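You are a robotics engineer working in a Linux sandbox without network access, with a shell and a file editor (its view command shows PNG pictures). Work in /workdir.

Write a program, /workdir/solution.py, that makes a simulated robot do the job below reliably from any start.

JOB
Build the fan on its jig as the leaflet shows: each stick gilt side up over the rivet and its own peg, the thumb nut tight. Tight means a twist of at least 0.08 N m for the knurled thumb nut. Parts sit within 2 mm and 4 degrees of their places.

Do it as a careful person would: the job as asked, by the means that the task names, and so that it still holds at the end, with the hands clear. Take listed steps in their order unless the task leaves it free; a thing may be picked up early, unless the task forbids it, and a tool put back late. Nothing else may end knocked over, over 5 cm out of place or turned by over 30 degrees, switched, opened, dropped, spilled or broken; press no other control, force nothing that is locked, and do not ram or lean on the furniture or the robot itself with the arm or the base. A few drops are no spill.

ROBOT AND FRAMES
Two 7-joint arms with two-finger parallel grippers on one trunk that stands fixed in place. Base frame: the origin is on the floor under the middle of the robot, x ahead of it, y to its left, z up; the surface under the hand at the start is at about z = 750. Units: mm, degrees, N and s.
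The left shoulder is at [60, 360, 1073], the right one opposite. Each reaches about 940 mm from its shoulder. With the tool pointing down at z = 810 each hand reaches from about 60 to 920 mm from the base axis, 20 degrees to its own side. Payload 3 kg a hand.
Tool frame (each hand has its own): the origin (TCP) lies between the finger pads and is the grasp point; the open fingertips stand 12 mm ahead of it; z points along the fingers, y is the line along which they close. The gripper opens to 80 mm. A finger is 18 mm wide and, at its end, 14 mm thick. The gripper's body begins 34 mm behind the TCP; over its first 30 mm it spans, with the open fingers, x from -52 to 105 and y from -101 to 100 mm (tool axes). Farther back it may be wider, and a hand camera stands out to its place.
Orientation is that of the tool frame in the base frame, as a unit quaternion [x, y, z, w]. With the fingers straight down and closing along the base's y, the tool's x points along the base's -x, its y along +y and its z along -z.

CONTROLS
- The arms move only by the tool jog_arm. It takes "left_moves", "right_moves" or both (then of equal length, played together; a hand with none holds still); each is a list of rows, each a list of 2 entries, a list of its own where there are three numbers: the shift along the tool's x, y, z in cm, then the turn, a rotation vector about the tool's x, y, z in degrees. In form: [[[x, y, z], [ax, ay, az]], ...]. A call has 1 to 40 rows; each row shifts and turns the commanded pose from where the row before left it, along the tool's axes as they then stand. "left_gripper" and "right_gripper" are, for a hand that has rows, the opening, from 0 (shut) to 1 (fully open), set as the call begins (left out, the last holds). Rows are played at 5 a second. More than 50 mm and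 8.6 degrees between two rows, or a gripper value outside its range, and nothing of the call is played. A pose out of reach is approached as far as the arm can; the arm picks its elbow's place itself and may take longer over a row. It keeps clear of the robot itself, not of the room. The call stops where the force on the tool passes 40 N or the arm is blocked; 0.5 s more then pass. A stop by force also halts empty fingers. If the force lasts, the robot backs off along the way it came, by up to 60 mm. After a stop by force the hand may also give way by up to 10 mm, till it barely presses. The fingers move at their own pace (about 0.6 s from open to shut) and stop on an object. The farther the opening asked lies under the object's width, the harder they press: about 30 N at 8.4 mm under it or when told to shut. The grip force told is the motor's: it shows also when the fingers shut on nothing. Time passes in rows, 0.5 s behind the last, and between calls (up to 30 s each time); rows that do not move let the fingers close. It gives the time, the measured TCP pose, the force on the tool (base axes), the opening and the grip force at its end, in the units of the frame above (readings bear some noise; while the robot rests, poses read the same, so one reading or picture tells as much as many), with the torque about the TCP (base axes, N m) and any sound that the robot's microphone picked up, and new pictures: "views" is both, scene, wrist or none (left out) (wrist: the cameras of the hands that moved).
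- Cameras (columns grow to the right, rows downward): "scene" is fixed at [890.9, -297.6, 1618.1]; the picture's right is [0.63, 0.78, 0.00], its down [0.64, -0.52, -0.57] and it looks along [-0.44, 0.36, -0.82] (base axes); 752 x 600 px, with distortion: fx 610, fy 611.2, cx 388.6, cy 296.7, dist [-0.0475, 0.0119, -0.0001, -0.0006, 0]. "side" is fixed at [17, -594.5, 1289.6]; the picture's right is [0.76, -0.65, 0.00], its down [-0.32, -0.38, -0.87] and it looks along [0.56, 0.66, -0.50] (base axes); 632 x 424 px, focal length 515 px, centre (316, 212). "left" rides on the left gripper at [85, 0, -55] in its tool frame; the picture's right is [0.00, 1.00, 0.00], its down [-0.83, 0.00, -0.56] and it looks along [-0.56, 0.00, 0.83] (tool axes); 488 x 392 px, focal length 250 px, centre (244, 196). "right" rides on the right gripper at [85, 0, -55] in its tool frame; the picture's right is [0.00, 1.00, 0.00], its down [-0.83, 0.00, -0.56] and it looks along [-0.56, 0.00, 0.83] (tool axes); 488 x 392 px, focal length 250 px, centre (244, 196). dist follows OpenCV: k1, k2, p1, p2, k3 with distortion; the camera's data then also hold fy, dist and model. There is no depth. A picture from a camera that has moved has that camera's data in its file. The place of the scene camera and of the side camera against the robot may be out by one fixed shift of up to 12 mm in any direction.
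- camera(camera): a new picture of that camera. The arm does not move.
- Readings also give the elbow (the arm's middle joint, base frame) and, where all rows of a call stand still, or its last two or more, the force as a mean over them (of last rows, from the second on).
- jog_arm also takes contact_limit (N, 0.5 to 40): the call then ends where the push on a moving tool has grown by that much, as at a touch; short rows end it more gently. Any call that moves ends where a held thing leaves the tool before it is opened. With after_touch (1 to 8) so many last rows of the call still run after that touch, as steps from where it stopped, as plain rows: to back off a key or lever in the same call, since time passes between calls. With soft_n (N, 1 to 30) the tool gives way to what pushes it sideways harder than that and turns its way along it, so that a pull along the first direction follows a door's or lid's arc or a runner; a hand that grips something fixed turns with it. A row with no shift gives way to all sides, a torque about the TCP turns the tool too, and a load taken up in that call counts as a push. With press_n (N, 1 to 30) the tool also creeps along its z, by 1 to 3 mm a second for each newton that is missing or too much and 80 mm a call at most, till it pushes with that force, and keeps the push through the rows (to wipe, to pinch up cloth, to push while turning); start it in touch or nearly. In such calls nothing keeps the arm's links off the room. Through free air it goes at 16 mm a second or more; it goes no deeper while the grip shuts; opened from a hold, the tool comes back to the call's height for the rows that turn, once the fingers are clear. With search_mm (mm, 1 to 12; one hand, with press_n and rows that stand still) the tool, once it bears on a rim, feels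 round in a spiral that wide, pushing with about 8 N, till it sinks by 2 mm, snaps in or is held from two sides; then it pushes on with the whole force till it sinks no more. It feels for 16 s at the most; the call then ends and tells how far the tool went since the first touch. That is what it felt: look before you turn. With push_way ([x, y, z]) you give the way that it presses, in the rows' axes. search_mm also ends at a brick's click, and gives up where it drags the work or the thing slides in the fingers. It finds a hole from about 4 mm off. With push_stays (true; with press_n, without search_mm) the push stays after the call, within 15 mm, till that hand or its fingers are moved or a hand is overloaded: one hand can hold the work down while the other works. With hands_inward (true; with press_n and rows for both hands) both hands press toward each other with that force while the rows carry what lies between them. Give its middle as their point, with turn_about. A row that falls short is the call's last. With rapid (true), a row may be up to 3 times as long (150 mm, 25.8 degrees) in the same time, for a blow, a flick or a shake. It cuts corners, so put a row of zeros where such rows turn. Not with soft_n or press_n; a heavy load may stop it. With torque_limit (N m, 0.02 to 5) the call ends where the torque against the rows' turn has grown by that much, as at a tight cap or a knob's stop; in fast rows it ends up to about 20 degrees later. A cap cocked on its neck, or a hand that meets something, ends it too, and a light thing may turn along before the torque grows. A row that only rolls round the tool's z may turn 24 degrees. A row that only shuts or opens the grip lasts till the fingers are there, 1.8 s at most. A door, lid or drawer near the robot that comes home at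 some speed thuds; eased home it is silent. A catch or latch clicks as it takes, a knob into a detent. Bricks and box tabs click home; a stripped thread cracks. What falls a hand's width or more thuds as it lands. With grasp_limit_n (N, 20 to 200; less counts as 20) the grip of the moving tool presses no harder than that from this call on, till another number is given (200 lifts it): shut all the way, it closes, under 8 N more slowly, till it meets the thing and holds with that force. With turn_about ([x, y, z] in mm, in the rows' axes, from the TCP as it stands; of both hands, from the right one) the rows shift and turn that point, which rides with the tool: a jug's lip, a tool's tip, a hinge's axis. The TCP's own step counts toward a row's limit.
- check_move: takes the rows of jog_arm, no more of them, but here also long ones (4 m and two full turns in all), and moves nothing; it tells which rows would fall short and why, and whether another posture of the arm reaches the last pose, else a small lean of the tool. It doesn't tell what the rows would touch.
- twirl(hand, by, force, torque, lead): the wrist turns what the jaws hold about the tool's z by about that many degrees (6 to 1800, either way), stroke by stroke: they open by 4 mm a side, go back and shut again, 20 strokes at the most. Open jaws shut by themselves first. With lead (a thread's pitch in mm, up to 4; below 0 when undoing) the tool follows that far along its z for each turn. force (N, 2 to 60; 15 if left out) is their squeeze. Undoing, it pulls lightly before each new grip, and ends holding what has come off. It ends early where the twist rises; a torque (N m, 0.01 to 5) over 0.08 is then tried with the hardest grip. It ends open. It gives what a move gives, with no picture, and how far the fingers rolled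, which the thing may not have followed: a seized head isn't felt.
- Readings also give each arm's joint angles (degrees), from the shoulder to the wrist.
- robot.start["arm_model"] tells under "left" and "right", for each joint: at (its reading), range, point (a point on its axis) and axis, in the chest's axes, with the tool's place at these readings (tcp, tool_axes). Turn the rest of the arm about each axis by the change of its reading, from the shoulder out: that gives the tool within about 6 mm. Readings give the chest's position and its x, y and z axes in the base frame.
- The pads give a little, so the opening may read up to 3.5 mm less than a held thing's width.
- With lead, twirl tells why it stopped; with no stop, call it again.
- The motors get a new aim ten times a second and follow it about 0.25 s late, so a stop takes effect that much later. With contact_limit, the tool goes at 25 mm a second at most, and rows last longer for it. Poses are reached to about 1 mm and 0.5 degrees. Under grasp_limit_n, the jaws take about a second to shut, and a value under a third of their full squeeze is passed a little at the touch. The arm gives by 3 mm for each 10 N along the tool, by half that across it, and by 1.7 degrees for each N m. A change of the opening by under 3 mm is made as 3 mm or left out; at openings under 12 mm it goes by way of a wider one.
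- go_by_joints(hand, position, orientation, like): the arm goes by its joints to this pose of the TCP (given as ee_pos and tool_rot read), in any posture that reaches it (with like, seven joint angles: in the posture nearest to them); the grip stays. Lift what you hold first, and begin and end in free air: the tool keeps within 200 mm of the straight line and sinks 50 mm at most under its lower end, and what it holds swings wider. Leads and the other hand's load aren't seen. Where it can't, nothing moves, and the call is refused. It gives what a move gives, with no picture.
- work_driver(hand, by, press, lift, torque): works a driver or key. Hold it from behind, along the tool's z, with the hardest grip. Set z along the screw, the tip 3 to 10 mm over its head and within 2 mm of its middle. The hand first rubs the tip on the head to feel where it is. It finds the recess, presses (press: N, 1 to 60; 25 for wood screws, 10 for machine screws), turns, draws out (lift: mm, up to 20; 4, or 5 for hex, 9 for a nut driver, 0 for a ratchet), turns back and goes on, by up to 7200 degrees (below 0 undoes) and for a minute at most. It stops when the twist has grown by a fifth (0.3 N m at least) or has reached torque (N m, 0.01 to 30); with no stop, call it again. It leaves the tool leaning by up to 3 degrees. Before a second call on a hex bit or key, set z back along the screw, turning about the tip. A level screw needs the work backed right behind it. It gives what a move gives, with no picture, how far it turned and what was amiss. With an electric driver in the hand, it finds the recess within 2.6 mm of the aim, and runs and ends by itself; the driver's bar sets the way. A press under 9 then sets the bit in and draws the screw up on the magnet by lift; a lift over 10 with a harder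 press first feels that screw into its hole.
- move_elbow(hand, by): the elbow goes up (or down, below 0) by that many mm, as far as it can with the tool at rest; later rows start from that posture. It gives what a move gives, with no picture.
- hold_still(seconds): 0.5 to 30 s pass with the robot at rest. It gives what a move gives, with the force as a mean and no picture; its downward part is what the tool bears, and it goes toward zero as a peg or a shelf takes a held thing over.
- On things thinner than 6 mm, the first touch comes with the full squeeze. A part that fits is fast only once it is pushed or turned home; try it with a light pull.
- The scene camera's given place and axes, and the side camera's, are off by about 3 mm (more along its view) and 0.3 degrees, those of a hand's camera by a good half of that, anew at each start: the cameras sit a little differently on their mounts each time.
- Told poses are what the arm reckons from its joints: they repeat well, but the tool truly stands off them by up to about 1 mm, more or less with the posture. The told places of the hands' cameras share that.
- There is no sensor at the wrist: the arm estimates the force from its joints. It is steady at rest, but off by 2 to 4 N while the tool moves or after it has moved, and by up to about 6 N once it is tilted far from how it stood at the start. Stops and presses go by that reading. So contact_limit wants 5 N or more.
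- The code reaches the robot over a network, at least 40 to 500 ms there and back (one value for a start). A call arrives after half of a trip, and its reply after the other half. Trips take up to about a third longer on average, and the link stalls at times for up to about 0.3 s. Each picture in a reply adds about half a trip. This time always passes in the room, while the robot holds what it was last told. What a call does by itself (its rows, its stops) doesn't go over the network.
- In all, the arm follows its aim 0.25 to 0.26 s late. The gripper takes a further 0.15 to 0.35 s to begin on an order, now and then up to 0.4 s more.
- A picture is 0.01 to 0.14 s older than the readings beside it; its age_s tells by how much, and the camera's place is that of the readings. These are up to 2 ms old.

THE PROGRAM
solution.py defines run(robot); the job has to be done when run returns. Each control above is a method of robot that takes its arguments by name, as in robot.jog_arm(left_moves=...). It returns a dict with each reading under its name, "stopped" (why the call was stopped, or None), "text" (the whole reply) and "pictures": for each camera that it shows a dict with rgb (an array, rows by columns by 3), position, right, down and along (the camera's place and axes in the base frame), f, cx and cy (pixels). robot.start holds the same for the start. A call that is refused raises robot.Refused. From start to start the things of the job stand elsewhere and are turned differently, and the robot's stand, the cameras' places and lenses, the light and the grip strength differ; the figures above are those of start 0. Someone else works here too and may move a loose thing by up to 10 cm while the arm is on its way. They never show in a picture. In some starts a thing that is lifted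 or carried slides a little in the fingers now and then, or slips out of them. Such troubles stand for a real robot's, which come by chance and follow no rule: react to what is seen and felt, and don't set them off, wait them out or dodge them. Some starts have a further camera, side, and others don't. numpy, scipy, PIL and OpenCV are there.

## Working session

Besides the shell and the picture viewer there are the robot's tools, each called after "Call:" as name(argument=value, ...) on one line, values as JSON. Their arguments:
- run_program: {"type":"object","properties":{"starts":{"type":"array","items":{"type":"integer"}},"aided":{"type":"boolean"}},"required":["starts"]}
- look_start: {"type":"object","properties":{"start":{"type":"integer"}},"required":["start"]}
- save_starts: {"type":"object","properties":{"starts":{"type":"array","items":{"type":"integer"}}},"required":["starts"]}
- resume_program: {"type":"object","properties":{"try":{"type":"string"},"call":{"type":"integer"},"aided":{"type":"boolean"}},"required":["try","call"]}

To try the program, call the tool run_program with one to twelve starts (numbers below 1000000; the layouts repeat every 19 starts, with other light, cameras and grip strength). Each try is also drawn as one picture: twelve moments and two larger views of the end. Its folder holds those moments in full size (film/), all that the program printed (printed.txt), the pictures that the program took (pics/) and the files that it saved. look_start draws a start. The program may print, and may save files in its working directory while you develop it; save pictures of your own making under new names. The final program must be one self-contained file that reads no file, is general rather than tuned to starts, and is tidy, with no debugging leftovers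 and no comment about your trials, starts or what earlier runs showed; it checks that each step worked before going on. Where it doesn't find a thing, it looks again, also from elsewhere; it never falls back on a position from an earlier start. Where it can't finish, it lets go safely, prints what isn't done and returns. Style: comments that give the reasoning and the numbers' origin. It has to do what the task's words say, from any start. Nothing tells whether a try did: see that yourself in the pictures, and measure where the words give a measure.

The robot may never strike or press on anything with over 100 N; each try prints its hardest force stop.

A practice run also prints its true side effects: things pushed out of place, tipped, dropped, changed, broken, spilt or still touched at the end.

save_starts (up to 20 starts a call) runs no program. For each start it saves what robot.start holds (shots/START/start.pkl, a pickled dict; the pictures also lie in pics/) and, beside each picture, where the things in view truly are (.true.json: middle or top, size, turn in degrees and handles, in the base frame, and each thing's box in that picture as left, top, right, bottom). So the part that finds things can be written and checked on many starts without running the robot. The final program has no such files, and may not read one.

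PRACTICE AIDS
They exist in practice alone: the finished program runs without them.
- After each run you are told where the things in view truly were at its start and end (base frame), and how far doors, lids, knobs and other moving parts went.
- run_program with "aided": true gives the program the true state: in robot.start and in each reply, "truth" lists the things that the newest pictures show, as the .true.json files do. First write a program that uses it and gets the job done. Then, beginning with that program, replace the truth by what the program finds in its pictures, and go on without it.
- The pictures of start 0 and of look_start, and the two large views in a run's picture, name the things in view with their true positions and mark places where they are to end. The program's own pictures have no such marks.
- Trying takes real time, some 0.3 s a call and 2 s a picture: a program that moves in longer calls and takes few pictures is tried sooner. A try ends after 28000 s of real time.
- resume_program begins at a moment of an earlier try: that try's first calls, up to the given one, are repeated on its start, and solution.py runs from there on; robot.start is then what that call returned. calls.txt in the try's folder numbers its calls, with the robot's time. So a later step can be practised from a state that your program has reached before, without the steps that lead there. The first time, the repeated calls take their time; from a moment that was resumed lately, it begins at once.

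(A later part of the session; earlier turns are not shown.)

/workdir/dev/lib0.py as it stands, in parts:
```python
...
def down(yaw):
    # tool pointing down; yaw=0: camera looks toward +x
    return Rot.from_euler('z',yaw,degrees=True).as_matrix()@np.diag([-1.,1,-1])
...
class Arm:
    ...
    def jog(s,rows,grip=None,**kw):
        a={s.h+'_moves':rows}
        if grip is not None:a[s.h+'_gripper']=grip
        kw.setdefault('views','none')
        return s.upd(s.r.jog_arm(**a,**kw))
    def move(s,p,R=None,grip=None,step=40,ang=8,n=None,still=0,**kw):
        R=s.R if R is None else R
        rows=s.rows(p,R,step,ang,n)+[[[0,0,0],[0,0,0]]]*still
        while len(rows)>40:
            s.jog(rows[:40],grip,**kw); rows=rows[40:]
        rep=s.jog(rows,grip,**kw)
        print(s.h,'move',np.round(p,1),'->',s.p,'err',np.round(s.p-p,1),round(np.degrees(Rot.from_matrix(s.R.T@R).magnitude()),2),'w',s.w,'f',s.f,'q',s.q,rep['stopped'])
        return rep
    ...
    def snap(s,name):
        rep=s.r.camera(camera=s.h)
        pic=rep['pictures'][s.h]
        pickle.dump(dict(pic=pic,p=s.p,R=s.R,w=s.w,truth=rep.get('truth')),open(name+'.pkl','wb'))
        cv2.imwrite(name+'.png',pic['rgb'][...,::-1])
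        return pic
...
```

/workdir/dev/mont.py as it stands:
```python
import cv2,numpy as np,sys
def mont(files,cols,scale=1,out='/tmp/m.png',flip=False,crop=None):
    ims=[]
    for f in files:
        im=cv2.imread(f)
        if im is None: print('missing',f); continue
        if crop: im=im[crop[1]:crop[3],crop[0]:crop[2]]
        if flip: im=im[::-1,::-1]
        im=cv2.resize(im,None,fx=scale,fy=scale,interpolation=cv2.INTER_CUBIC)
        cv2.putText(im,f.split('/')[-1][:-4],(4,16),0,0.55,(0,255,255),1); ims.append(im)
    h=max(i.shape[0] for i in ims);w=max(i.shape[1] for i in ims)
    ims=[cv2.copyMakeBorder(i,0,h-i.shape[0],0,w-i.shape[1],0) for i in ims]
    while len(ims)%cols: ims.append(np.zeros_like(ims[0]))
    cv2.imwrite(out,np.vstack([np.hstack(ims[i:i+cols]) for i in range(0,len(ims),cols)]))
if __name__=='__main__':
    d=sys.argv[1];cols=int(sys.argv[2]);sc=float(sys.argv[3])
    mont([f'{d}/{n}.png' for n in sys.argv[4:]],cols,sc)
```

View /tmp/a.png

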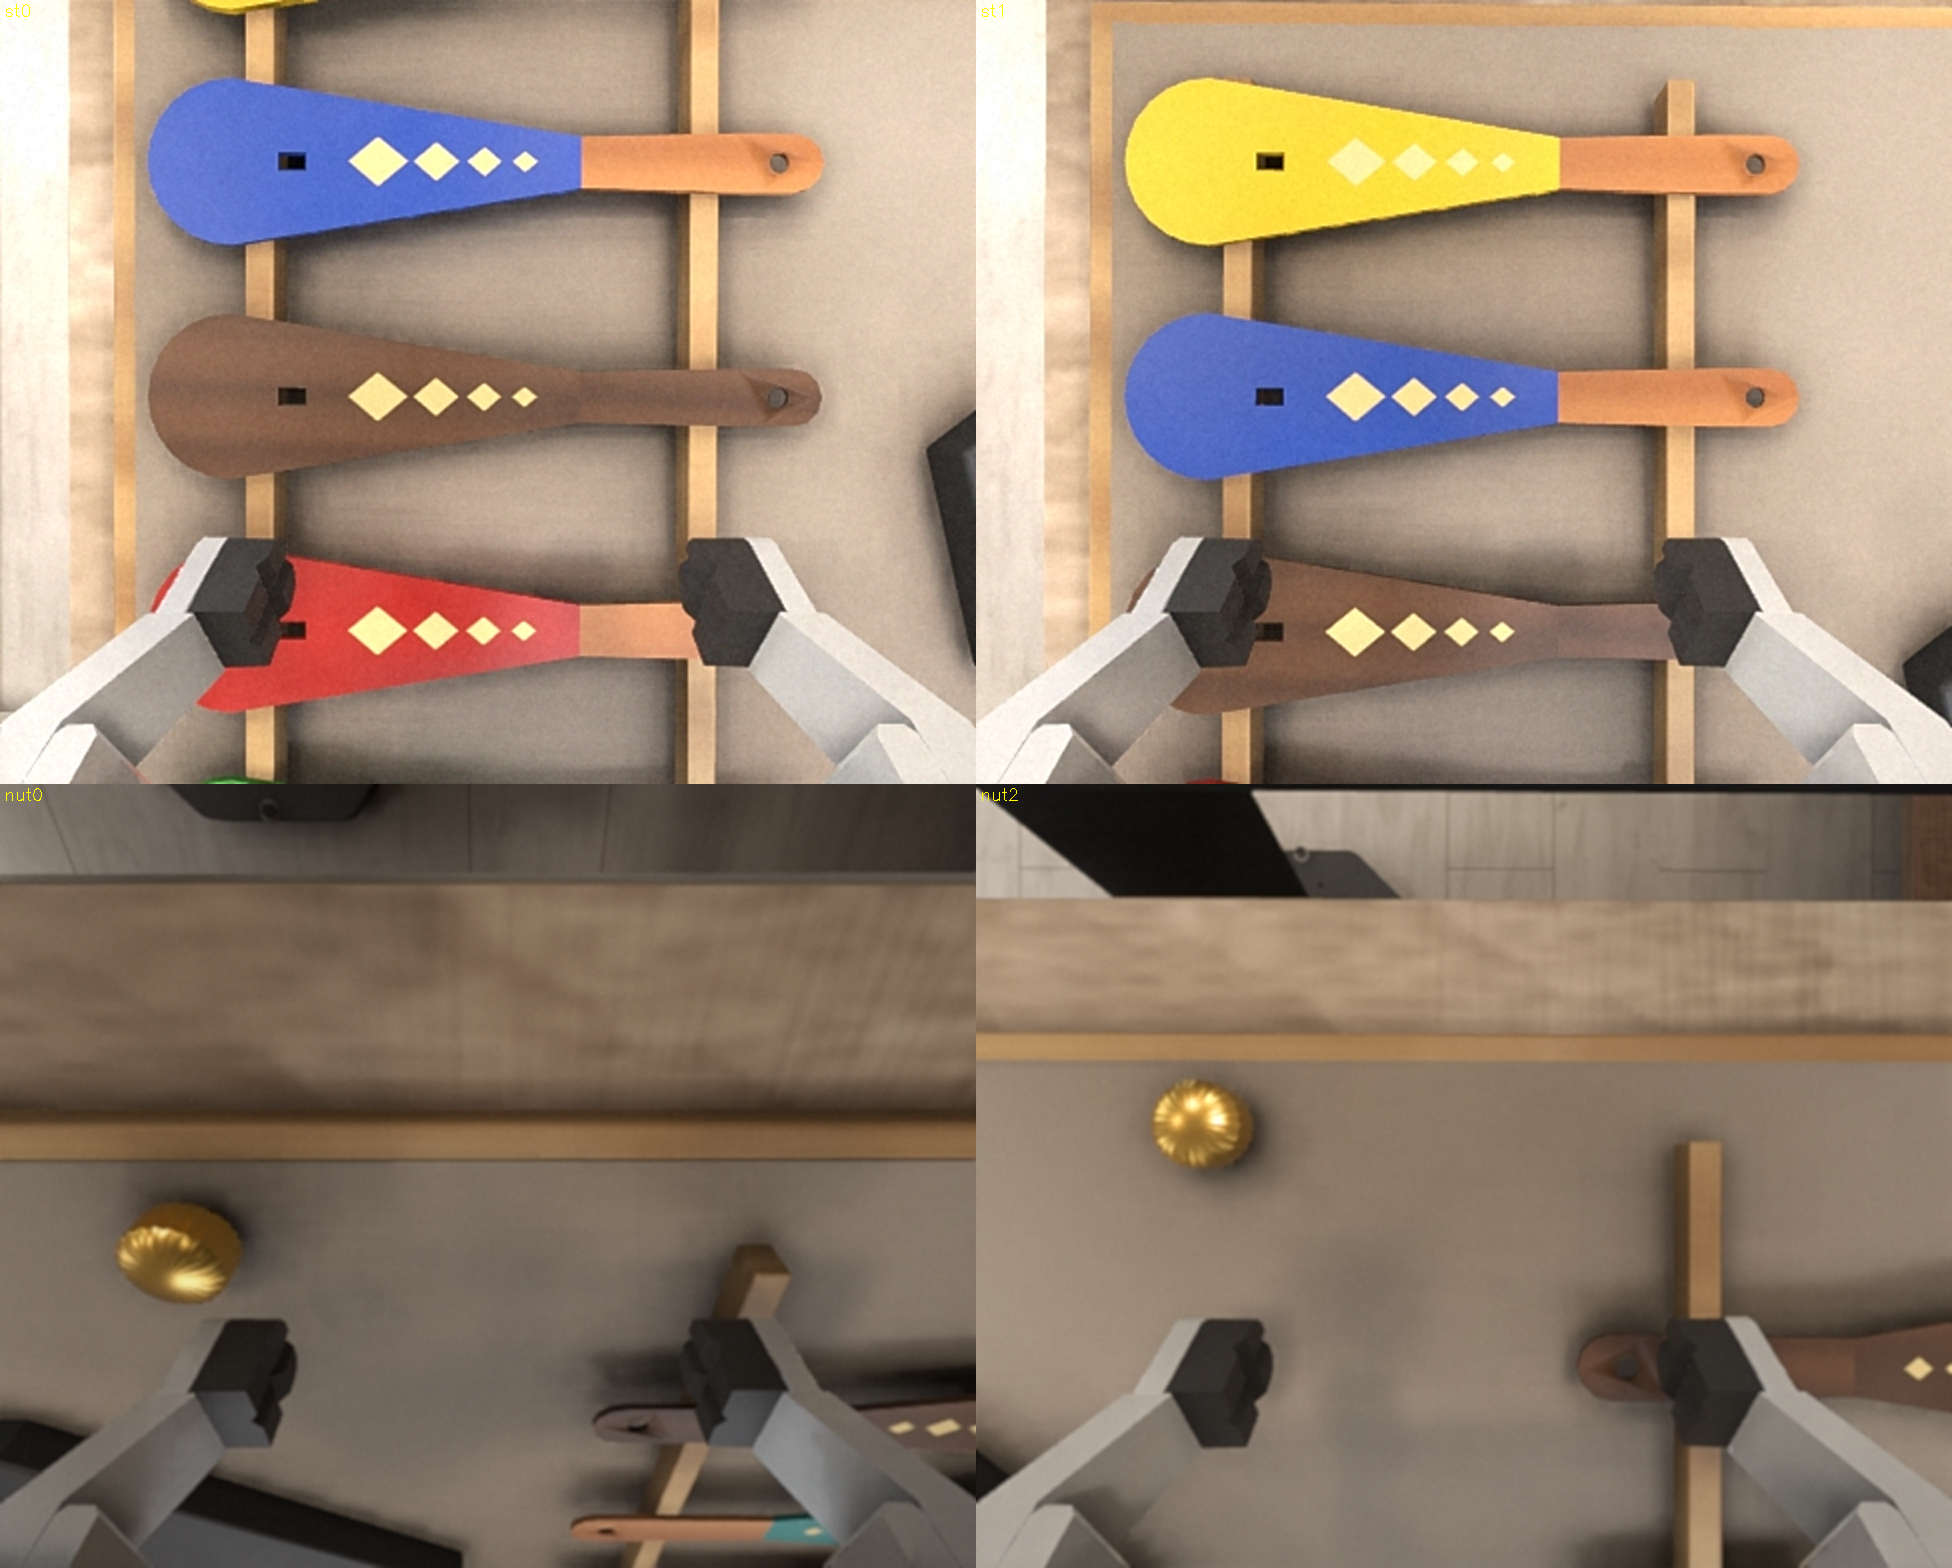

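View /workdir/runs/003_start0/film.png

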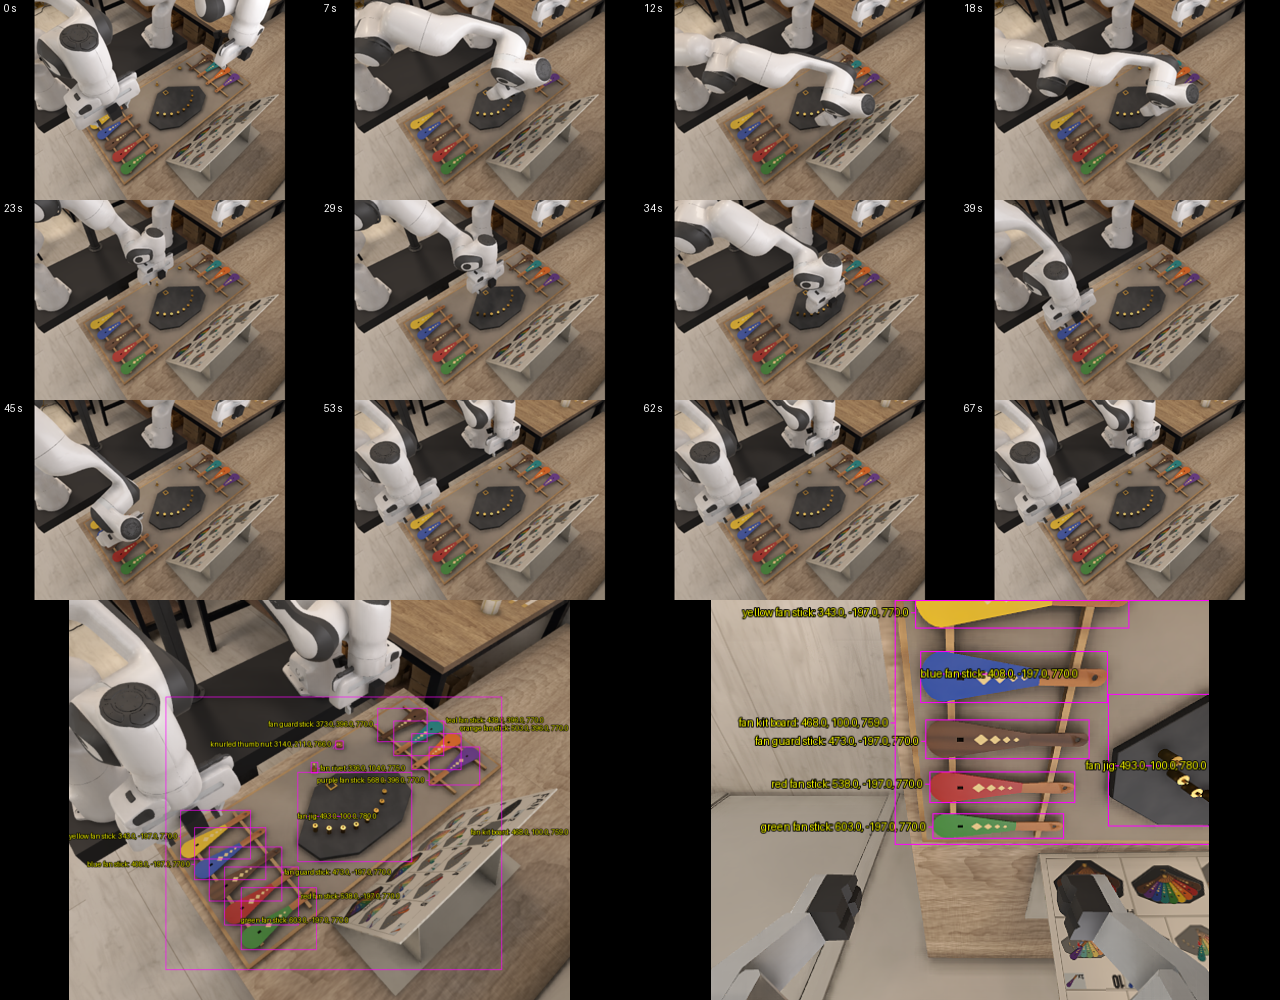

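```bash
cd /workdir && cat > dev/e3.py <<'EOF'
def T(rep,name):
    return [t for t in rep.get('truth',[]) if name in t['name']]
def run(robot):
    L=Arm(robot,'left');Rr=Arm(robot,'right')
    n=T(robot.start,'nut')[0]; c=np.array(n['centre'])
    A=L if c[1]<0 else Rr
    B=Rr if A is L else L
    B.move([450,420*(1 if B is L else -1),1080])
    A.move([400,c[1],950],down(0))
    for k,yaw in enumerate((0,-60,60)):
        A.move(c+[0,0,90],down(yaw))
        rep=robot.camera(camera=A.h); n=T(rep,'nut'); print(n)
        if n: c=np.array(n[0]['centre'])
        A.move(c+[0,0,25],down(yaw));A.snap(f'n{k}')
        A.move(c+[0,0,90],down(yaw))
    A.move([400,c[1],900],down(0))
    # micro moves
    for d in ([0,0,0],[0,0,0],[.03,0,0],[.03,0,0],[.03,0,0],[-.03,0,0],[-.03,0,0],[-.03,0,0],[0,.05,0],[0,.05,0],[0,-.05,0],[0,-.05,0],[0,0,.05],[0,0,.05],[0,0,-.05],[0,0,-.05]):
        p=A.p.copy();R=A.R.copy();A.jog([[d,[0,0,0]]]);print(d,np.round(R.T@(A.p-p),2),np.round(np.degrees(Rot.from_matrix(R.T@A.R).as_rotvec()),2))
    for d in ([0,0,.3],[0,0,.3],[0,0,-.3],[0,0,-.3],[0,.3,0],[0,-.3,0]):
        p=A.p.copy();R=A.R.copy();A.jog([[[0,0,0],d]]);print(d,np.round(R.T@(A.p-p),2),np.round(np.degrees(Rot.from_matrix(R.T@A.R).as_rotvec()),2))
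    print(A.rep['text'])
EOF
cat dev/lib0.py dev/e3.py > solution.py
```

```text
(no output)
```

Call:
run_program(starts=[8,12], aided=true)

```text
start 8: the program ran to its end; ended at 39 s after 40 calls; force stops 0; side effects: none; picture: runs/004_start8/film.png
truly, at the start (base frame, mm): fan jig middle [543.0, 100.0, 780.0], turned -90.0 degrees; fan rivet middle [347.0, 225.0, 775.0], turned -90.0 degrees; fan guard stick middle [423.0, 397.0, 770.0], turned 90.0 degrees; red fan stick middle [588.0, -196.0, 770.0], turned -90.0 degrees; orange fan stick middle [553.0, 397.0, 770.0], turned 90.0 degrees; yellow fan stick middle [393.0, -196.0, 770.0], turned -90.0 degrees; green fan stick middle [653.0, -196.0, 770.0], turned -90.0 degrees; teal fan stick middle [488.0, 397.0, 770.0], turned 90.0 degrees; blue fan stick middle [458.0, -196.0, 770.0], turned -90.0 degrees; purple fan stick middle [618.0, 397.0, 770.0], turned 90.0 degrees; fan guard stick middle [523.0, -196.0, 770.0], turned -90.0 degrees; knurled thumb nut middle [326.0, 133.0, 760.0], turned 74.0 degrees; fan kit board middle [518.0, 100.0, 759.0], turned -90.0 degrees; fan leaflet middle [824.0, 89.0, 883.0], turned -93.0 degrees
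truly, at the end (base frame, mm): fan jig middle [543.0, 100.0, 780.0], turned -90.0 degrees; fan rivet middle [347.0, 225.0, 775.0], turned -90.0 degrees; fan guard stick middle [423.0, 397.0, 770.0], turned 90.0 degrees; red fan stick middle [588.0, -196.0, 770.0], turned -90.0 degrees; orange fan stick middle [553.0, 397.0, 770.0], turned 90.0 degrees; yellow fan stick middle [393.0, -196.0, 770.0], turned -90.0 degrees; green fan stick middle [653.0, -196.0, 770.0], turned -90.0 degrees; teal fan stick middle [488.0, 397.0, 770.0], turned 90.0 degrees; blue fan stick middle [458.0, -196.0, 770.0], turned -90.0 degrees; purple fan stick middle [618.0, 397.0, 770.0], turned 90.0 degrees; fan guard stick middle [523.0, -196.0, 770.0], turned -90.0 degrees; knurled thumb nut middle [326.0, 133.0, 760.0], turned 74.0 degrees; fan kit board middle [518.0, 100.0, 759.0], turned -90.0 degrees; fan leaflet middle [824.0, 89.0, 883.0], turned -93.0 degrees
5 -0.1 -1.3] q [81.7, 23.4, -19.5, 125.0, 13.5, 33.5, 112.4] None
right move [326. 133. 850.] -> [325.4 133.  849.9] err [-0.6  0.  -0.1] 0.28 w 80.1 f [-0.3 -0.3 -0.4] q [59.8, 21.9, 1.8, 125.5, -1.3, 32.3, 2.5] None
[{'name': 'knurled thumb nut', 'centre': [326.0, 133.0, 760.0], 'size': [21.0, 21.0, 14.0], 'yaw': 74.0, 'tilt': 84, 'foot_top_z': [746.0, 774.0]}]
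right move [326. 133. 785.] -> [325.6 133.1 785.1] err [-0.4  0.1  0.1] 0.25 w 80.1 f [ 0.5  0.5 -0.2] q [59.6, 30.7, 1.9, 123.6, -1.9, 25.9, 3.0] None
right move [326. 133. 850.] -> [326.4 132.5 849.8] err [ 0.4 -0.5 -0.2] 0.28 w 80.1 f [ 0.4  0.6 -1.8] q [58.8, 22.0, 2.7, 125.2, -1.6, 32.9, 2.8] None
right move [400. 133. 900.] -> [399.4 133.3 899.9] err [-0.6  0.3 -0.1] 0.36 w 80.1 f [-0.4  0.7 -1. ] q [65.3, 21.8, -10.2, 116.4, 5.5, 42.2, 51.5] None
[0, 0, 0] [-0.3 -0.1 -0.3] [-0.11 -0.12 -0.11]
[0, 0, 0] [0. 0. 0.] [0. 0. 0.]
[0.03, 0, 0] [0. 0. 0.] [0. 0. 0.]
[0.03, 0, 0] [0.79 0.91 0.1 ] [0. 0. 0.]
[0.03, 0, 0] [ 0.  -0.1  0.1] [0. 0. 0.]
[-0.03, 0, 0] [-0.   0.1 -0.1] [0. 0. 0.]
[-0.03, 0, 0] [ 0.  -0.1 -0. ] [0. 0. 0.]
[-0.03, 0, 0] [-0.69 -0.91  0.1 ] [0. 0. 0.]
[0, 0.05, 0] [-0.01  1.8  -0.3 ] [0. 0. 0.]
[0, 0.05, 0] [ 0.  -0.1  0.1] [0. 0. 0.]
[0, -0.05, 0] [0. 0. 0.] [0. 0. 0.]
[0, -0.05, 0] [-0.19 -1.6   0.1 ] [0. 0. 0.]
[0, 0, 0.05] [0.2 0.1 1.1] [0. 0. 0.]
[0, 0, 0.05] [-0.  -0.  -0.1] [0. 0. 0.]
[0, 0, -0.05] [0. 0. 0.] [0. 0. 0.]
[0, 0, -0.05] [-0.1  0.1 -1.2] [0. 0. 0.]
[0, 0, 0.3] [ 0.  -0.1 -0. ] [ 0.   -0.    0.57]
[0, 0, 0.3] [0. 0. 0.] [0. 0. 0.]
[0, 0, -0.3] [0. 0. 0.] [0. 0. 0.]
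[0, 0, -0.3] [ 0.1 -0.   0.1] [-0.    0.   -0.57]
[0, 0.3, 0] [-0.1 -0.1  0. ] [-0.35  0.46  0.  ]
[0, -0.3, 0] [ 0.   0.  -0.1] [ 0.35 -0.46 -0.  ]
time_s: 39.1
left_ee_pos: [450.3, 420.0, 1080.2]
left_tool_rot: [-0.001, 1.0, 0.0, 0.0]
left_force: [0.6, -0.3, 0.7]
left_wrist_torque: [0.07, 0.08, 0.02]
left_width: 80.1
left_gripper_force: 0.0
left_joint angles: [-3.3, -27.4, -5.0, 144.9, -2.6, 62.5, -6.5]
left_elbow: [-13.0, 363.0, 1391.1]
right_ee_pos: [399.7, 133.2, 900.3]
right_tool_rot: [-0.004, 1.0, 0.0, 0.001]
right_force: [-0.3, 0.0, 0.1]
right_wrist_torque: [-0.14, -0.12, 0.13]
right_width: 80.1
right_gripper_force: 0.0
right_joint angles: [65.2, 21.7, -10.1, 116.5, 5.4, 42.2, 51.4]
right_elbow: [154.1, -191.0, 1335.8]
right joints allow a turn about the tool's z of: [100.0, -300.0]
chest position: [-0.1, -0.1, 1072.9]
chest axes: [[1.0, 0.0, 0.0], [0.0, 1.0, 0.0001], [0.0, -0.0001, 1.0]]

start 12: the program ran to its end; ended at 46 s after 40 calls; force stops 0; side effects: none; picture: runs/004_start12/film.png
truly, at the start (base frame, mm): fan jig middle [474.0, 52.0, 780.0], turned -17.0 degrees; fan rivet middle [274.0, -166.0, 766.0], turned -81.0 degrees; fan guard stick middle [373.0, 347.0, 770.0], turned 90.0 degrees; red fan stick middle [538.0, -246.0, 770.0], turned -90.0 degrees; orange fan stick middle [503.0, 347.0, 770.0], turned 90.0 degrees; yellow fan stick middle [343.0, -246.0, 770.0], turned -90.0 degrees; green fan stick middle [603.0, -246.0, 770.0], turned -90.0 degrees; teal fan stick middle [438.0, 347.0, 770.0], turned 90.0 degrees; blue fan stick middle [408.0, -246.0, 770.0], turned -90.0 degrees; purple fan stick middle [568.0, 347.0, 770.0], turned 90.0 degrees; fan guard stick middle [473.0, -246.0, 770.0], turned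 -90.0 degrees; knurled thumb nut middle [257.0, -131.0, 757.0], turned -104.0 degrees; fan kit board middle [468.0, 50.0, 759.0], turned -90.0 degrees; fan leaflet middle [781.0, -20.0, 883.0], turned -91.0 degrees
truly, at the end (base frame, mm): fan jig middle [474.0, 52.0, 780.0], turned -17.0 degrees; fan rivet middle [274.0, -166.0, 766.0], turned -81.0 degrees; fan guard stick middle [373.0, 347.0, 770.0], turned 90.0 degrees; red fan stick middle [538.0, -246.0, 770.0], turned -90.0 degrees; orange fan stick middle [503.0, 347.0, 770.0], turned 90.0 degrees; yellow fan stick middle [343.0, -246.0, 770.0], turned -90.0 degrees; green fan stick middle [603.0, -246.0, 770.0], turned -90.0 degrees; teal fan stick middle [438.0, 347.0, 770.0], turned 90.0 degrees; blue fan stick middle [408.0, -246.0, 770.0], turned -90.0 degrees; purple fan stick middle [568.0, 347.0, 770.0], turned 90.0 degrees; fan guard stick middle [473.0, -246.0, 770.0], turned -90.0 degrees; knurled thumb nut middle [257.0, -131.0, 757.0], turned -104.0 degrees; fan kit board middle [468.0, 50.0, 759.0], turned -90.0 degrees; fan leaflet middle [781.0, -20.0, 883.0], turned -91.0 degrees
9 f [ 1.3  0.5 -2.3] q [33.7, 22.3, 32.7, 131.1, -22.5, 31.7, 23.8] None
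left move [ 257. -131.  847.] -> [ 256.7 -131.9  846.4] err [-0.3 -0.9 -0.6] 0.27 w 79.9 f [ 1.1  0.4 -1. ] q [90.1, 20.2, -20.8, 131.1, 13.3, 30.8, 118.9] None
[{'name': 'knurled thumb nut', 'centre': [257.0, -131.0, 757.0], 'size': [21.0, 21.0, 14.0], 'yaw': -104.0, 'tilt': 180, 'foot_top_z': [750.0, 764.0]}]
left move [ 257. -131.  782.] -> [ 257.4 -130.5  782.2] err [0.4 0.5 0.2] 0.0 w 79.9 f [1.6 1.5 0. ] q [95.3, 31.0, -24.1, 128.8, 29.3, 25.3, 107.4] None
left move [ 257. -131.  847.] -> [ 257.2 -131.2  846.4] err [ 0.2 -0.2 -0.6] 0.11 w 79.9 f [ 0.4  0.2 -0.6] q [100.3, 21.9, -30.6, 131.0, 21.2, 31.6, 113.2] None
left move [ 400. -131.  900.] -> [ 399.3 -130.7  900.3] err [-0.7  0.3  0.3] 0.43 w 79.9 f [ 1.   0.1 -0.1] q [78.9, 23.3, -24.4, 116.4, 13.7, 43.3, 45.9] None
[0, 0, 0] [ 0.3 -0.2 -0.2] [ 0.11 -0.11 -0.23]
[0, 0, 0] [ 0.  -0.   0.1] [0. 0. 0.]
[0.03, 0, 0] [ 0.   0.  -0.1] [0. 0. 0.]
[0.03, 0, 0] [0. 0. 0.] [0. 0. 0.]
[0.03, 0, 0] [0. 0. 0.] [0. 0. 0.]
[-0.03, 0, 0] [0. 0. 0.] [0. 0. 0.]
[-0.03, 0, 0] [0. 0. 0.] [0. 0. 0.]
[-0.03, 0, 0] [0. 0. 0.] [0. 0. 0.]
[0, 0.05, 0] [0. 0. 0.] [0. 0. 0.]
[0, 0.05, 0] [-1.3  0.4  0.2] [0. 0. 0.]
[0, -0.05, 0] [0.1 0.  0. ] [0. 0. 0.]
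[0, -0.05, 0] [ 0.   0.  -0.1] [0. 0. 0.]
[0, 0, 0.05] [ 1.1  -0.31  1.4 ] [0. 0. 0.]
[0, 0, 0.05] [ 0.   0.  -0.2] [0. 0. 0.]
[0, 0, -0.05] [ 0.  -0.   0.1] [0. 0. 0.]
[0, 0, -0.05] [-0.2 -0.2 -1.1] [0. 0. 0.]
[0, 0, 0.3] [ 0.  -0.   0.1] [0. 0. 0.]
[0, 0, 0.3] [-0.3 -0.7 -0.2] [ 0.   -0.    0.46]
[0, 0, -0.3] [0. 0. 0.] [0. 0. 0.]
[0, 0, -0.3] [0. 0. 0.] [-0.    0.   -0.46]
[0, 0.3, 0] [0. 0. 0.] [0.11 0.46 0.  ]
[0, -0.3, 0] [-0.1  0.1  0.1] [-0.11 -0.46 -0.  ]
time_s: 46.1
left_ee_pos: [399.7, -131.6, 900.2]
left_tool_rot: [0.0, 1.0, 0.002, 0.0]
left_force: [-0.2, 2.0, -1.9]
left_wrist_torque: [-0.26, 0.0, 0.07]
left_width: 79.9
left_gripper_force: 0.0
left_joint angles: [78.9, 23.4, -24.3, 116.3, 13.7, 43.2, 46.3]
left_elbow: [130.9, 176.0, 1333.0]
right_ee_pos: [449.9, -419.4, 1079.7]
right_tool_rot: [0.0, 1.0, 0.0, 0.001]
right_force: [0.7, 0.7, 1.1]
right_wrist_torque: [-0.07, 0.13, 0.03]
right_width: 79.9
right_gripper_force: 0.1
right_joint angles: [-3.1, -27.6, -5.2, 145.1, -2.7, 62.3, -6.5]
right_elbow: [-13.9, -363.1, 1391.1]
left joints allow a turn about the tool's z of: [300.0, -100.0]
chest position: [0.0, -0.2, 1072.8]
chest axes: [[1.0, 0.0, 0.0], [0.0, 1.0, 0.0], [0.0, 0.0, 1.0]]
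```

```bash
cd /workdir; python3 -c "
import sys; sys.path.insert(0,'dev')
from mont import mont
mont([f'runs/004_start{s}/n{k}.png' for s in (8,12) for k in range(3)],3,2.5,crop=(124,120,364,330))"
cat > dev/e4.py <<'EOF'
def run(robot):
    L=Arm(robot,'left');Rr=Arm(robot,'right')
    out={}
    for A,p in ((Rr,[450,-50,900]),):
        A.move(p,down(20),still=3)
        for name,d,n in (('x',[[.02,0,0],[0,0,0]],30),('-x',[[-.02,0,0],[0,0,0]],30),('y',[[0,.02,0],[0,0,0]],30),('z',[[0,0,.02],[0,0,0]],30),('rz',[[0,0,0],[0,0,.1]],20),('ry',[[0,0,0],[0,.1,0]],20)):
            log=[]
            for i in range(n):
                A.jog([d,[[0,0,0],[0,0,0]]]);log.append(np.r_[A.p,np.degrees(Rot.from_matrix(A.R@down(20).T).as_rotvec()),A.q])
            out[name]=np.array(log)
    pickle.dump(out,open('scan.pkl','wb'))
EOF
cat dev/lib0.py dev/e4.py > solution.py
```

```text
(no output)
```

View /tmp/m.png

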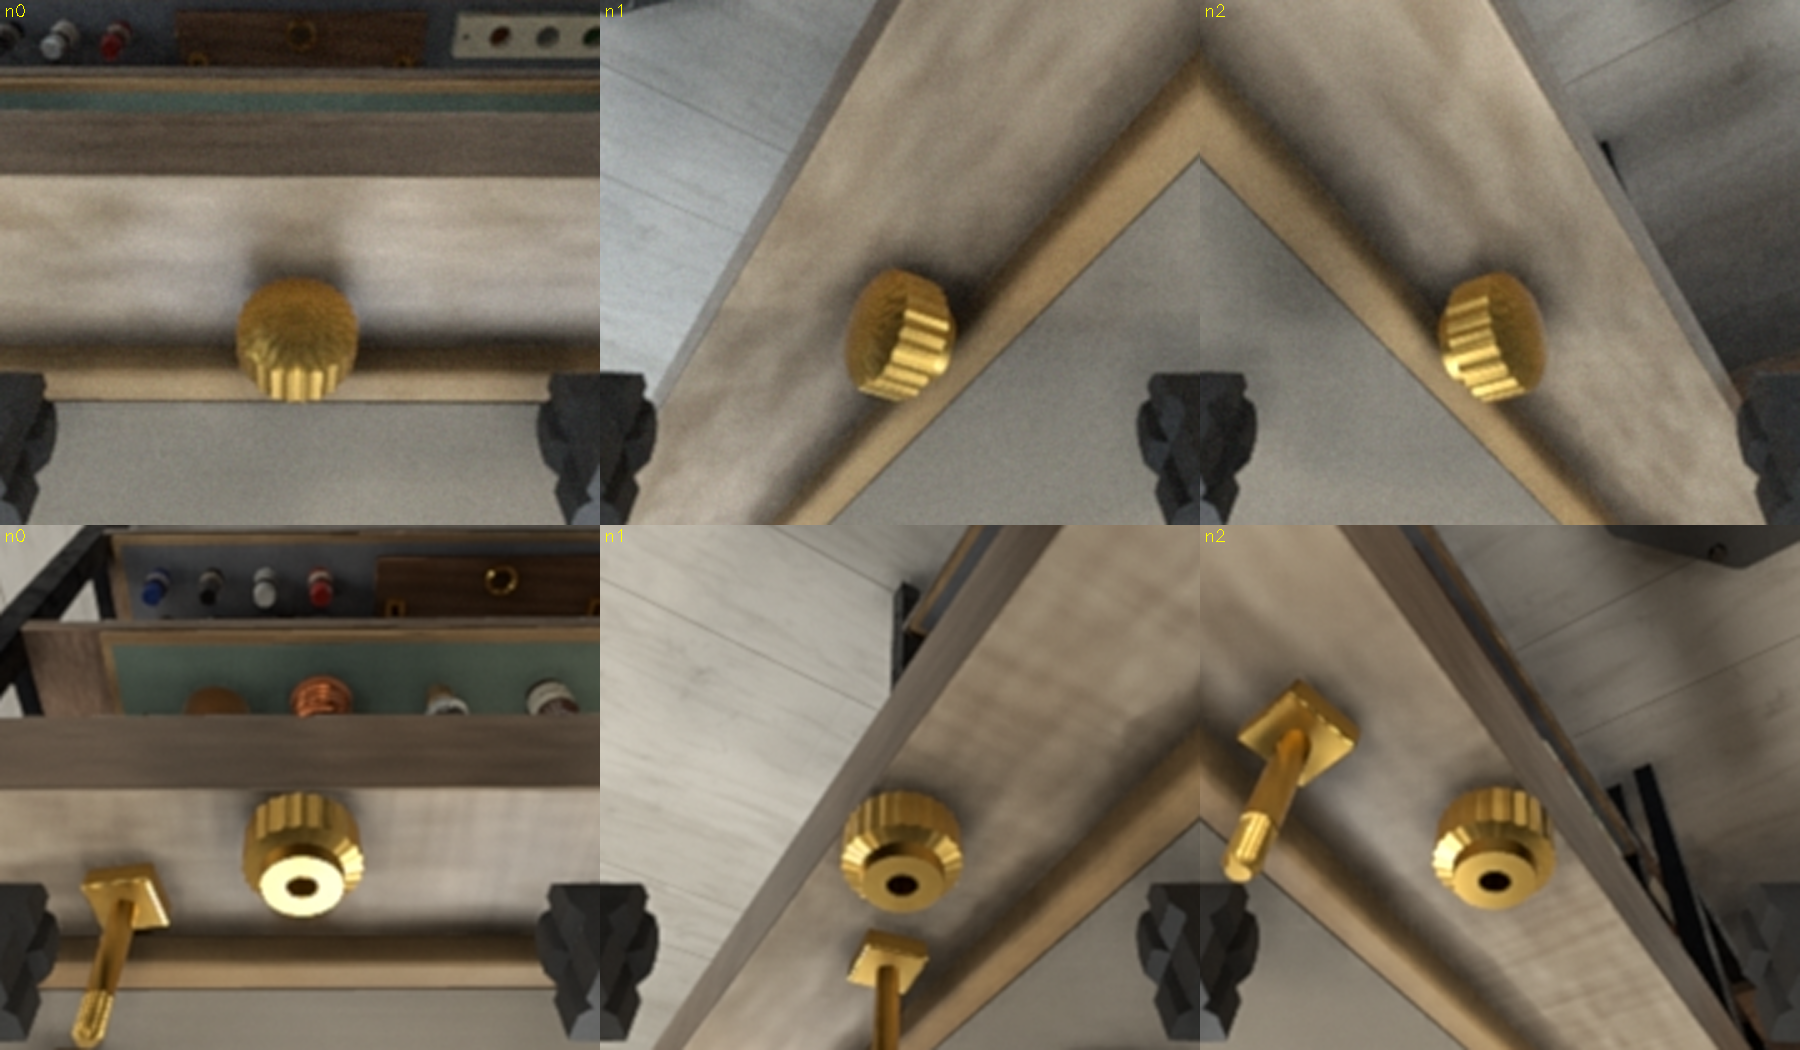

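Call:
run_program(starts=[1], aided=true)

```text
start 1: the program ran to its end; ended at 180 s after 161 calls; force stops 0; side effects: none; picture: runs/005_start1/film.png
truly, at the start (base frame, mm): fan jig middle [493.0, 50.0, 780.0], turned -90.0 degrees; fan rivet middle [308.0, 286.0, 775.0], turned -58.0 degrees; fan guard stick middle [373.0, 347.0, 770.0], turned 90.0 degrees; red fan stick middle [538.0, -246.0, 770.0], turned -90.0 degrees; orange fan stick middle [503.0, 347.0, 770.0], turned 90.0 degrees; yellow fan stick middle [343.0, -246.0, 770.0], turned -90.0 degrees; green fan stick middle [603.0, -246.0, 770.0], turned -90.0 degrees; teal fan stick middle [438.0, 347.0, 770.0], turned 90.0 degrees; blue fan stick middle [408.0, -246.0, 770.0], turned -90.0 degrees; purple fan stick middle [568.0, 347.0, 770.0], turned 90.0 degrees; fan guard stick middle [473.0, -246.0, 770.0], turned -90.0 degrees; knurled thumb nut middle [626.0, -74.0, 766.0], turned 148.0 degrees; fan kit board middle [468.0, 50.0, 759.0], turned -90.0 degrees; fan leaflet middle [789.0, -4.0, 883.0], turned -96.0 degrees
truly, at the end (base frame, mm): fan jig middle [493.0, 50.0, 780.0], turned -90.0 degrees; fan rivet middle [308.0, 286.0, 775.0], turned -58.0 degrees; fan guard stick middle [373.0, 347.0, 770.0], turned 90.0 degrees; red fan stick middle [538.0, -246.0, 770.0], turned -90.0 degrees; orange fan stick middle [503.0, 347.0, 770.0], turned 90.0 degrees; yellow fan stick middle [343.0, -246.0, 770.0], turned -90.0 degrees; green fan stick middle [603.0, -246.0, 770.0], turned -90.0 degrees; teal fan stick middle [438.0, 347.0, 770.0], turned 90.0 degrees; blue fan stick middle [408.0, -246.0, 770.0], turned -90.0 degrees; purple fan stick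 middle [568.0, 347.0, 770.0], turned 90.0 degrees; fan guard stick middle [473.0, -246.0, 770.0], turned -90.0 degrees; knurled thumb nut middle [626.0, -74.0, 766.0], turned 148.0 degrees; fan kit board middle [468.0, 50.0, 759.0], turned -90.0 degrees; fan leaflet middle [789.0, -4.0, 883.0], turned -96.0 degrees
right move [450 -50 900] -> [449.5 -50.2 900.1] err [-0.5 -0.2  0.1] 0.26 w 79.9 f [-0.5 -0.7  0.7] q [24.2, 7.8, 14.1, 137.6, -3.0, 35.1, 20.6] None
```

```bash
cd /workdir; python3 -c "
import pickle,numpy as np
np.set_printoptions(suppress=True,linewidth=150,precision=2)
o=pickle.load(open('runs/005_start1/scan.pkl','rb'))
for k,v in o.items():
    print(k)
    last=None
    for i,r in enumerate(v):
        if last is None or np.abs(r[:3]-last[:3]).max()>0.25 or np.abs(r[3:6]-last[3:6]).max()>0.2:
            print(i,r[:6],r[6:], '' if last is None else r[:6]-last[:6]); last=r
"
```

```text
x
0 [449.6  -50.2  900.1    0.07   0.25   0.04] [ 24.2   7.8  14.1 137.6  -3.   35.1  20.6] 
4 [448.6  -50.6  900.3    0.07   0.25   0.04] [ 24.2   7.6  14.1 137.8  -3.   35.   20.6] [-1.  -0.4  0.2  0.   0.   0. ]
9 [447.7  -51.   900.4    0.07   0.25   0.04] [ 24.2   7.5  14.1 138.   -2.9  34.9  20.6] [-0.9 -0.4  0.1  0.   0.   0. ]
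14 [447.1  -51.6  900.3    0.07   0.25   0.04] [ 24.2   7.3  14.1 138.2  -2.9  34.9  20.6] [-0.6 -0.6 -0.1  0.   0.   0. ]
19 [445.8  -51.9  900.1    0.07   0.25   0.04] [ 24.2   7.2  14.2 138.4  -2.8  34.8  20.6] [-1.3 -0.3 -0.2  0.   0.   0. ]
24 [445.1  -52.2  900.2    0.07   0.25   0.04] [ 24.2   7.1  14.2 138.6  -2.8  34.8  20.6] [-0.7 -0.3  0.1  0.   0.   0. ]
29 [444.1  -52.8  900.4    0.07   0.25   0.04] [ 24.2   6.9  14.2 138.8  -2.7  34.7  20.6] [-1.  -0.6  0.2  0.   0.   0. ]
-x
0 [444.1  -52.8  900.3    0.07   0.25   0.04] [ 24.2   6.9  14.2 138.8  -2.7  34.7  20.6] 
1 [444.9  -52.1  900.2    0.07   0.25   0.04] [ 24.2   7.1  14.2 138.6  -2.8  34.8  20.6] [ 0.8  0.7 -0.1  0.   0.   0. ]
6 [445.9  -51.9  900.4    0.07   0.25   0.04] [ 24.2   7.2  14.2 138.4  -2.8  34.8  20.6] [1.  0.2 0.2 0.  0.  0. ]
11 [446.9  -51.5  900.3    0.07   0.25   0.04] [ 24.2   7.4  14.1 138.2  -2.9  34.9  20.6] [ 1.   0.4 -0.1  0.   0.   0. ]
16 [447.6  -51.4  900.2    0.07   0.25   0.04] [ 24.2   7.5  14.1 138.   -2.9  34.9  20.6] [ 0.7  0.1 -0.1  0.   0.   0. ]
21 [448.6  -51.1  900.     0.07   0.25   0.04] [ 24.2   7.6  14.1 137.8  -3.   35.   20.6] [ 1.   0.3 -0.2  0.   0.   0. ]
26 [449.5  -50.1  900.2    0.07   0.25   0.04] [ 24.2   7.8  14.1 137.6  -3.   35.   20.6] [0.9 1.  0.2 0.  0.  0. ]
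y
0 [449.4  -50.1  900.2    0.07   0.25   0.04] [ 24.2   7.8  14.1 137.6  -3.   35.   20.6] 
4 [449.1  -49.2  900.3    0.07   0.25   0.04] [ 24.2   7.8  14.1 137.6  -3.1  35.1  20.8] [-0.3  0.9  0.1  0.   0.   0. ]
8 [449.6  -48.4  900.3    0.07   0.25   0.04] [ 24.3   7.9  14.1 137.4  -3.1  35.1  20.8] [0.5 0.8 0.  0.  0.  0. ]
11 [449.1  -47.6  900.4    0.07   0.25   0.04] [ 24.3   7.9  14.2 137.4  -3.1  35.2  21. ] [-0.5  0.8  0.1  0.   0.   0. ]
16 [448.8  -46.7  900.3    0.07   0.25   0.04] [ 24.4   8.   14.2 137.3  -3.1  35.2  21.1] [-0.3  0.9 -0.1  0.   0.   0. ]
21 [448.2  -45.7  900.2    0.07   0.25   0.04] [ 24.5   8.   14.3 137.3  -3.2  35.2  21.2] [-0.6  1.  -0.1  0.   0.   0. ]
26 [447.8  -44.9  900.6    0.07   0.25   0.04] [ 24.5   8.   14.3 137.2  -3.2  35.2  21.4] [-0.4  0.8  0.4  0.   0.   0. ]
z
0 [447.8  -44.9  900.6    0.07   0.25   0.04] [ 24.5   8.   14.3 137.2  -3.2  35.2  21.3] 
2 [447.8  -45.1  899.5    0.07   0.25   0.04] [ 24.6   8.2  14.3 137.2  -3.3  35.1  21.4] [ 0.  -0.2 -1.1  0.   0.   0. ]
7 [447.8  -44.9  898.2    0.07   0.25   0.04] [ 24.6   8.3  14.3 137.2  -3.3  34.9  21.4] [ 0.   0.2 -1.3  0.   0.   0. ]
12 [447.9  -45.   897.3    0.07   0.25   0.04] [ 24.6   8.4  14.2 137.3  -3.4  34.8  21.5] [ 0.1 -0.1 -0.9  0.   0.   0. ]
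17 [447.8  -45.   896.3    0.07   0.25   0.04] [ 24.6   8.6  14.2 137.3  -3.4  34.6  21.5] [-0.1  0.  -1.   0.   0.   0. ]
22 [447.8  -45.1  895.3    0.07   0.25   0.04] [ 24.6   8.7  14.2 137.3  -3.5  34.5  21.6] [ 0.  -0.1 -1.   0.   0.   0. ]
27 [447.9  -45.   894.4    0.07   0.25   0.04] [ 24.6   8.8  14.2 137.3  -3.6  34.4  21.6] [ 0.1  0.1 -0.9  0.   0.   0. ]
rz
0 [448.   -45.   894.4    0.07   0.25   0.04] [ 24.6   8.8  14.2 137.3  -3.6  34.4  21.6] 
3 [448.   -45.   894.4    0.07   0.25  -0.55] [ 24.6   8.8  14.1 137.3  -3.6  34.4  22.1] [ 0.    0.    0.   -0.   -0.   -0.58]
8 [448.   -45.   894.4    0.07   0.25  -1.  ] [ 24.7   8.8  14.1 137.3  -3.5  34.4  22.6] [ 0.    0.    0.    0.    0.   -0.45]
13 [448.   -45.   894.4    0.07   0.25  -1.47] [ 24.7   8.8  14.1 137.3  -3.5  34.4  23.1] [ 0.    0.    0.   -0.   -0.   -0.47]
18 [448.   -45.   894.4    0.07   0.25  -2.05] [ 24.8   8.8  14.  137.3  -3.5  34.3  23.6] [ 0.    0.    0.   -0.   -0.   -0.58]
ry
0 [448.   -45.   894.4    0.07   0.25  -2.05] [ 24.8   8.8  14.  137.3  -3.5  34.3  23.6] 
4 [448.   -45.   894.4   -0.23   0.66  -2.05] [ 24.7   9.   14.1 136.9  -3.3  35.1  23.4] [ 0.    0.    0.   -0.31  0.41  0.  ]
9 [448.1  -45.   894.4   -0.44   1.2   -1.94] [ 24.7   9.1  14.1 136.6  -3.1  35.7  23.2] [ 0.1   0.    0.   -0.21  0.54  0.11]
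14 [448.2  -45.   894.4   -0.62   1.52  -2.05] [ 24.6   9.3  14.1 136.2  -2.9  36.5  23. ] [ 0.1   0.    0.   -0.17  0.32 -0.11]
19 [448.4  -44.7  894.4   -0.83   2.07  -2.04] [ 24.6   9.5  14.1 135.8  -2.8  37.1  22.9] [ 0.2   0.3   0.   -0.21  0.55  0.02]
```

```bash
cd /workdir; cat > dev/jigfit.py <<'EOF'
import pickle,numpy as np,cv2
from scipy.optimize import least_squares
from scipy.spatial.transform import Rotation as Rot
from scipy.ndimage import map_coordinates
np.set_printoptions(suppress=True,linewidth=150,precision=3)
names=['j_all','j_sock','j_pegs','j_pegsr','j_pegsl','sock0','peg0','peg1','riv0']
V=[]
for n in names:
    d=pickle.load(open(f'runs/003_start0/{n}.pkl','rb'));p=d['pic']
    Rc=np.c_[p['right'],p['down'],p['along']]
    print(n,d['R'].T@(p['position']-d['p']),(d['R'].T@Rc)[:,2])
    V.append(dict(n=n,img=p['rgb'].astype(np.float32),pos=np.array(p['position']),R=Rc))
# manual back-projection for a first guess
def back(v,u,w,z):
    d=v['R']@np.array([(u-244)/250,(w-196)/250,1]);return v['pos']+d*(z-v['pos'][2])/d[2]
for u,w in [(418,218),(553,219),(800,412),(775,533),(620,622),(349,622),(193,532),(167,412),(485,263)]:
    print(back(V[0],u/2,w/2,771))
EOF
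python3 dev/jigfit.py; python3 -c "
import pickle,numpy as np,cv2
ims=[]
for s in range(0,12):
    d=pickle.load(open(f'shots/{s}/start.pkl','rb'))
    from scipy.spatial.transform import Rotation as Rot
    for h in ('left','right'):
        p=d['pictures'][h];R=Rot.from_quat(d[h+'_tool_rot']).as_matrix()
        print(s,h,np.round(R.T@(p['position']-d[h+'_ee_pos']),1),np.round(R.T@p['along'],4),d[h+'_width'],end=' | ')
        ims.append(cv2.resize(p['rgb'][255:345,85:160,::-1],None,fx=3,fy=3,interpolation=cv2.INTER_CUBIC))
    print()
cv2.imwrite('/tmp/m.png',np.vstack([np.hstack(ims[i*8:i*8+8]) for i in range(3)]))
"
```

```text
j_all [ 85.587  -0.269 -54.468] [-0.563  0.002  0.827]
j_sock [ 85.438   0.717 -54.333] [-0.561 -0.001  0.828]
j_pegs [ 85.572   0.628 -54.425] [-0.561  0.001  0.828]
j_pegsr [ 85.746   0.622 -54.247] [-0.561 -0.     0.828]
j_pegsl [ 85.476   0.448 -54.271] [-0.562  0.001  0.827]
sock0 [ 84.785   0.242 -54.241] [-0.56  -0.002  0.828]
peg0 [ 86.301   0.104 -53.902] [-0.564 -0.002  0.826]
peg1 [ 85.816   0.814 -54.557] [-0.561 -0.002  0.827]
riv0 [ 85.976   1.326 -54.849] [-0.56  -0.002  0.828]
[387.424  64.771 771.   ]
[387.869 135.34  771.   ]
[488.778 264.422 771.   ]
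[551.916 251.15  771.   ]
[598.158 170.133 771.   ]
[597.986  29.067 771.   ]
[551.184 -52.084 771.   ]
[488.777 -65.796 771.   ]
[410.94   99.783 771.   ]
0 left [ 84.4   0.8 -54.1] [-0.5604 -0.0012  0.8281] 80.1 | 0 right [ 86.    0.6 -54.8] [-0.5615 -0.0012  0.8275] 80.1 | 
1 left [ 84.2   1.  -54.5] [-5.633e-01  1.000e-04  8.262e-01] 79.9 | 1 right [ 85.7   0.6 -55. ] [-0.5632 -0.0011  0.8263] 79.9 | 
2 left [ 84.9   1.4 -54. ] [-0.563   0.0011  0.8265] 80.0 | 2 right [ 86.1   0.2 -54.8] [-0.5615  0.0011  0.8273] 80.0 | 
3 left [ 84.7   1.5 -53.9] [-5.625e-01  7.000e-04  8.269e-01] 79.9 | 3 right [ 86.3   0.4 -54.7] [-5.630e-01  1.000e-04  8.265e-01] 79.9 | 
4 left [ 85.2  -1.7 -53.8] [-5.629e-01  6.000e-04  8.266e-01] 80.0 | 4 right [ 84.1  -0.3 -54.7] [-5.613e-01  3.000e-04  8.275e-01] 80.0 | 
5 left [ 84.   -1.  -54.1] [-5.627e-01 -5.000e-04  8.266e-01] 80.0 | 5 right [ 84.7   0.7 -54.4] [-5.634e-01 -5.000e-04  8.262e-01] 80.0 | 
6 left [ 84.4   1.1 -54.3] [-0.5618  0.      0.8272] 79.9 | 6 right [ 86.2   0.5 -54.4] [-5.625e-01 -7.000e-04  8.268e-01] 79.9 | 
7 left [ 86.1  -0.6 -54.1] [-0.5628 -0.0012  0.8266] 80.0 | 7 right [ 84.8  -0.7 -54.6] [-0.5624 -0.0015  0.8269] 80.0 | 
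8 left [ 84.4  -0.6 -54.5] [-0.5617 -0.0024  0.8273] 80.1 | 8 right [ 84.4   0.6 -54.6] [-0.5619 -0.0024  0.8272] 80.1 | 
9 left [ 84.    0.3 -54.4] [-0.563  -0.0011  0.8265] 80.0 | 9 right [ 85.5   0.7 -54.8] [-0.5618 -0.0009  0.8272] 80.0 | 
10 left [ 85.6   0.7 -54.3] [-5.625e-01  2.000e-04  8.268e-01] 80.0 | 10 right [ 85.7  -0.6 -54.5] [-0.5622  0.0017  0.827 ] 80.0 | 
11 left [ 86.   -0.6 -53.8] [-5.625e-01 -1.000e-04  8.269e-01] 79.9 | 11 right [ 84.6  -0.4 -54.7] [-5.638e-01  5.000e-04  8.259e-01] 79.9 | 
```

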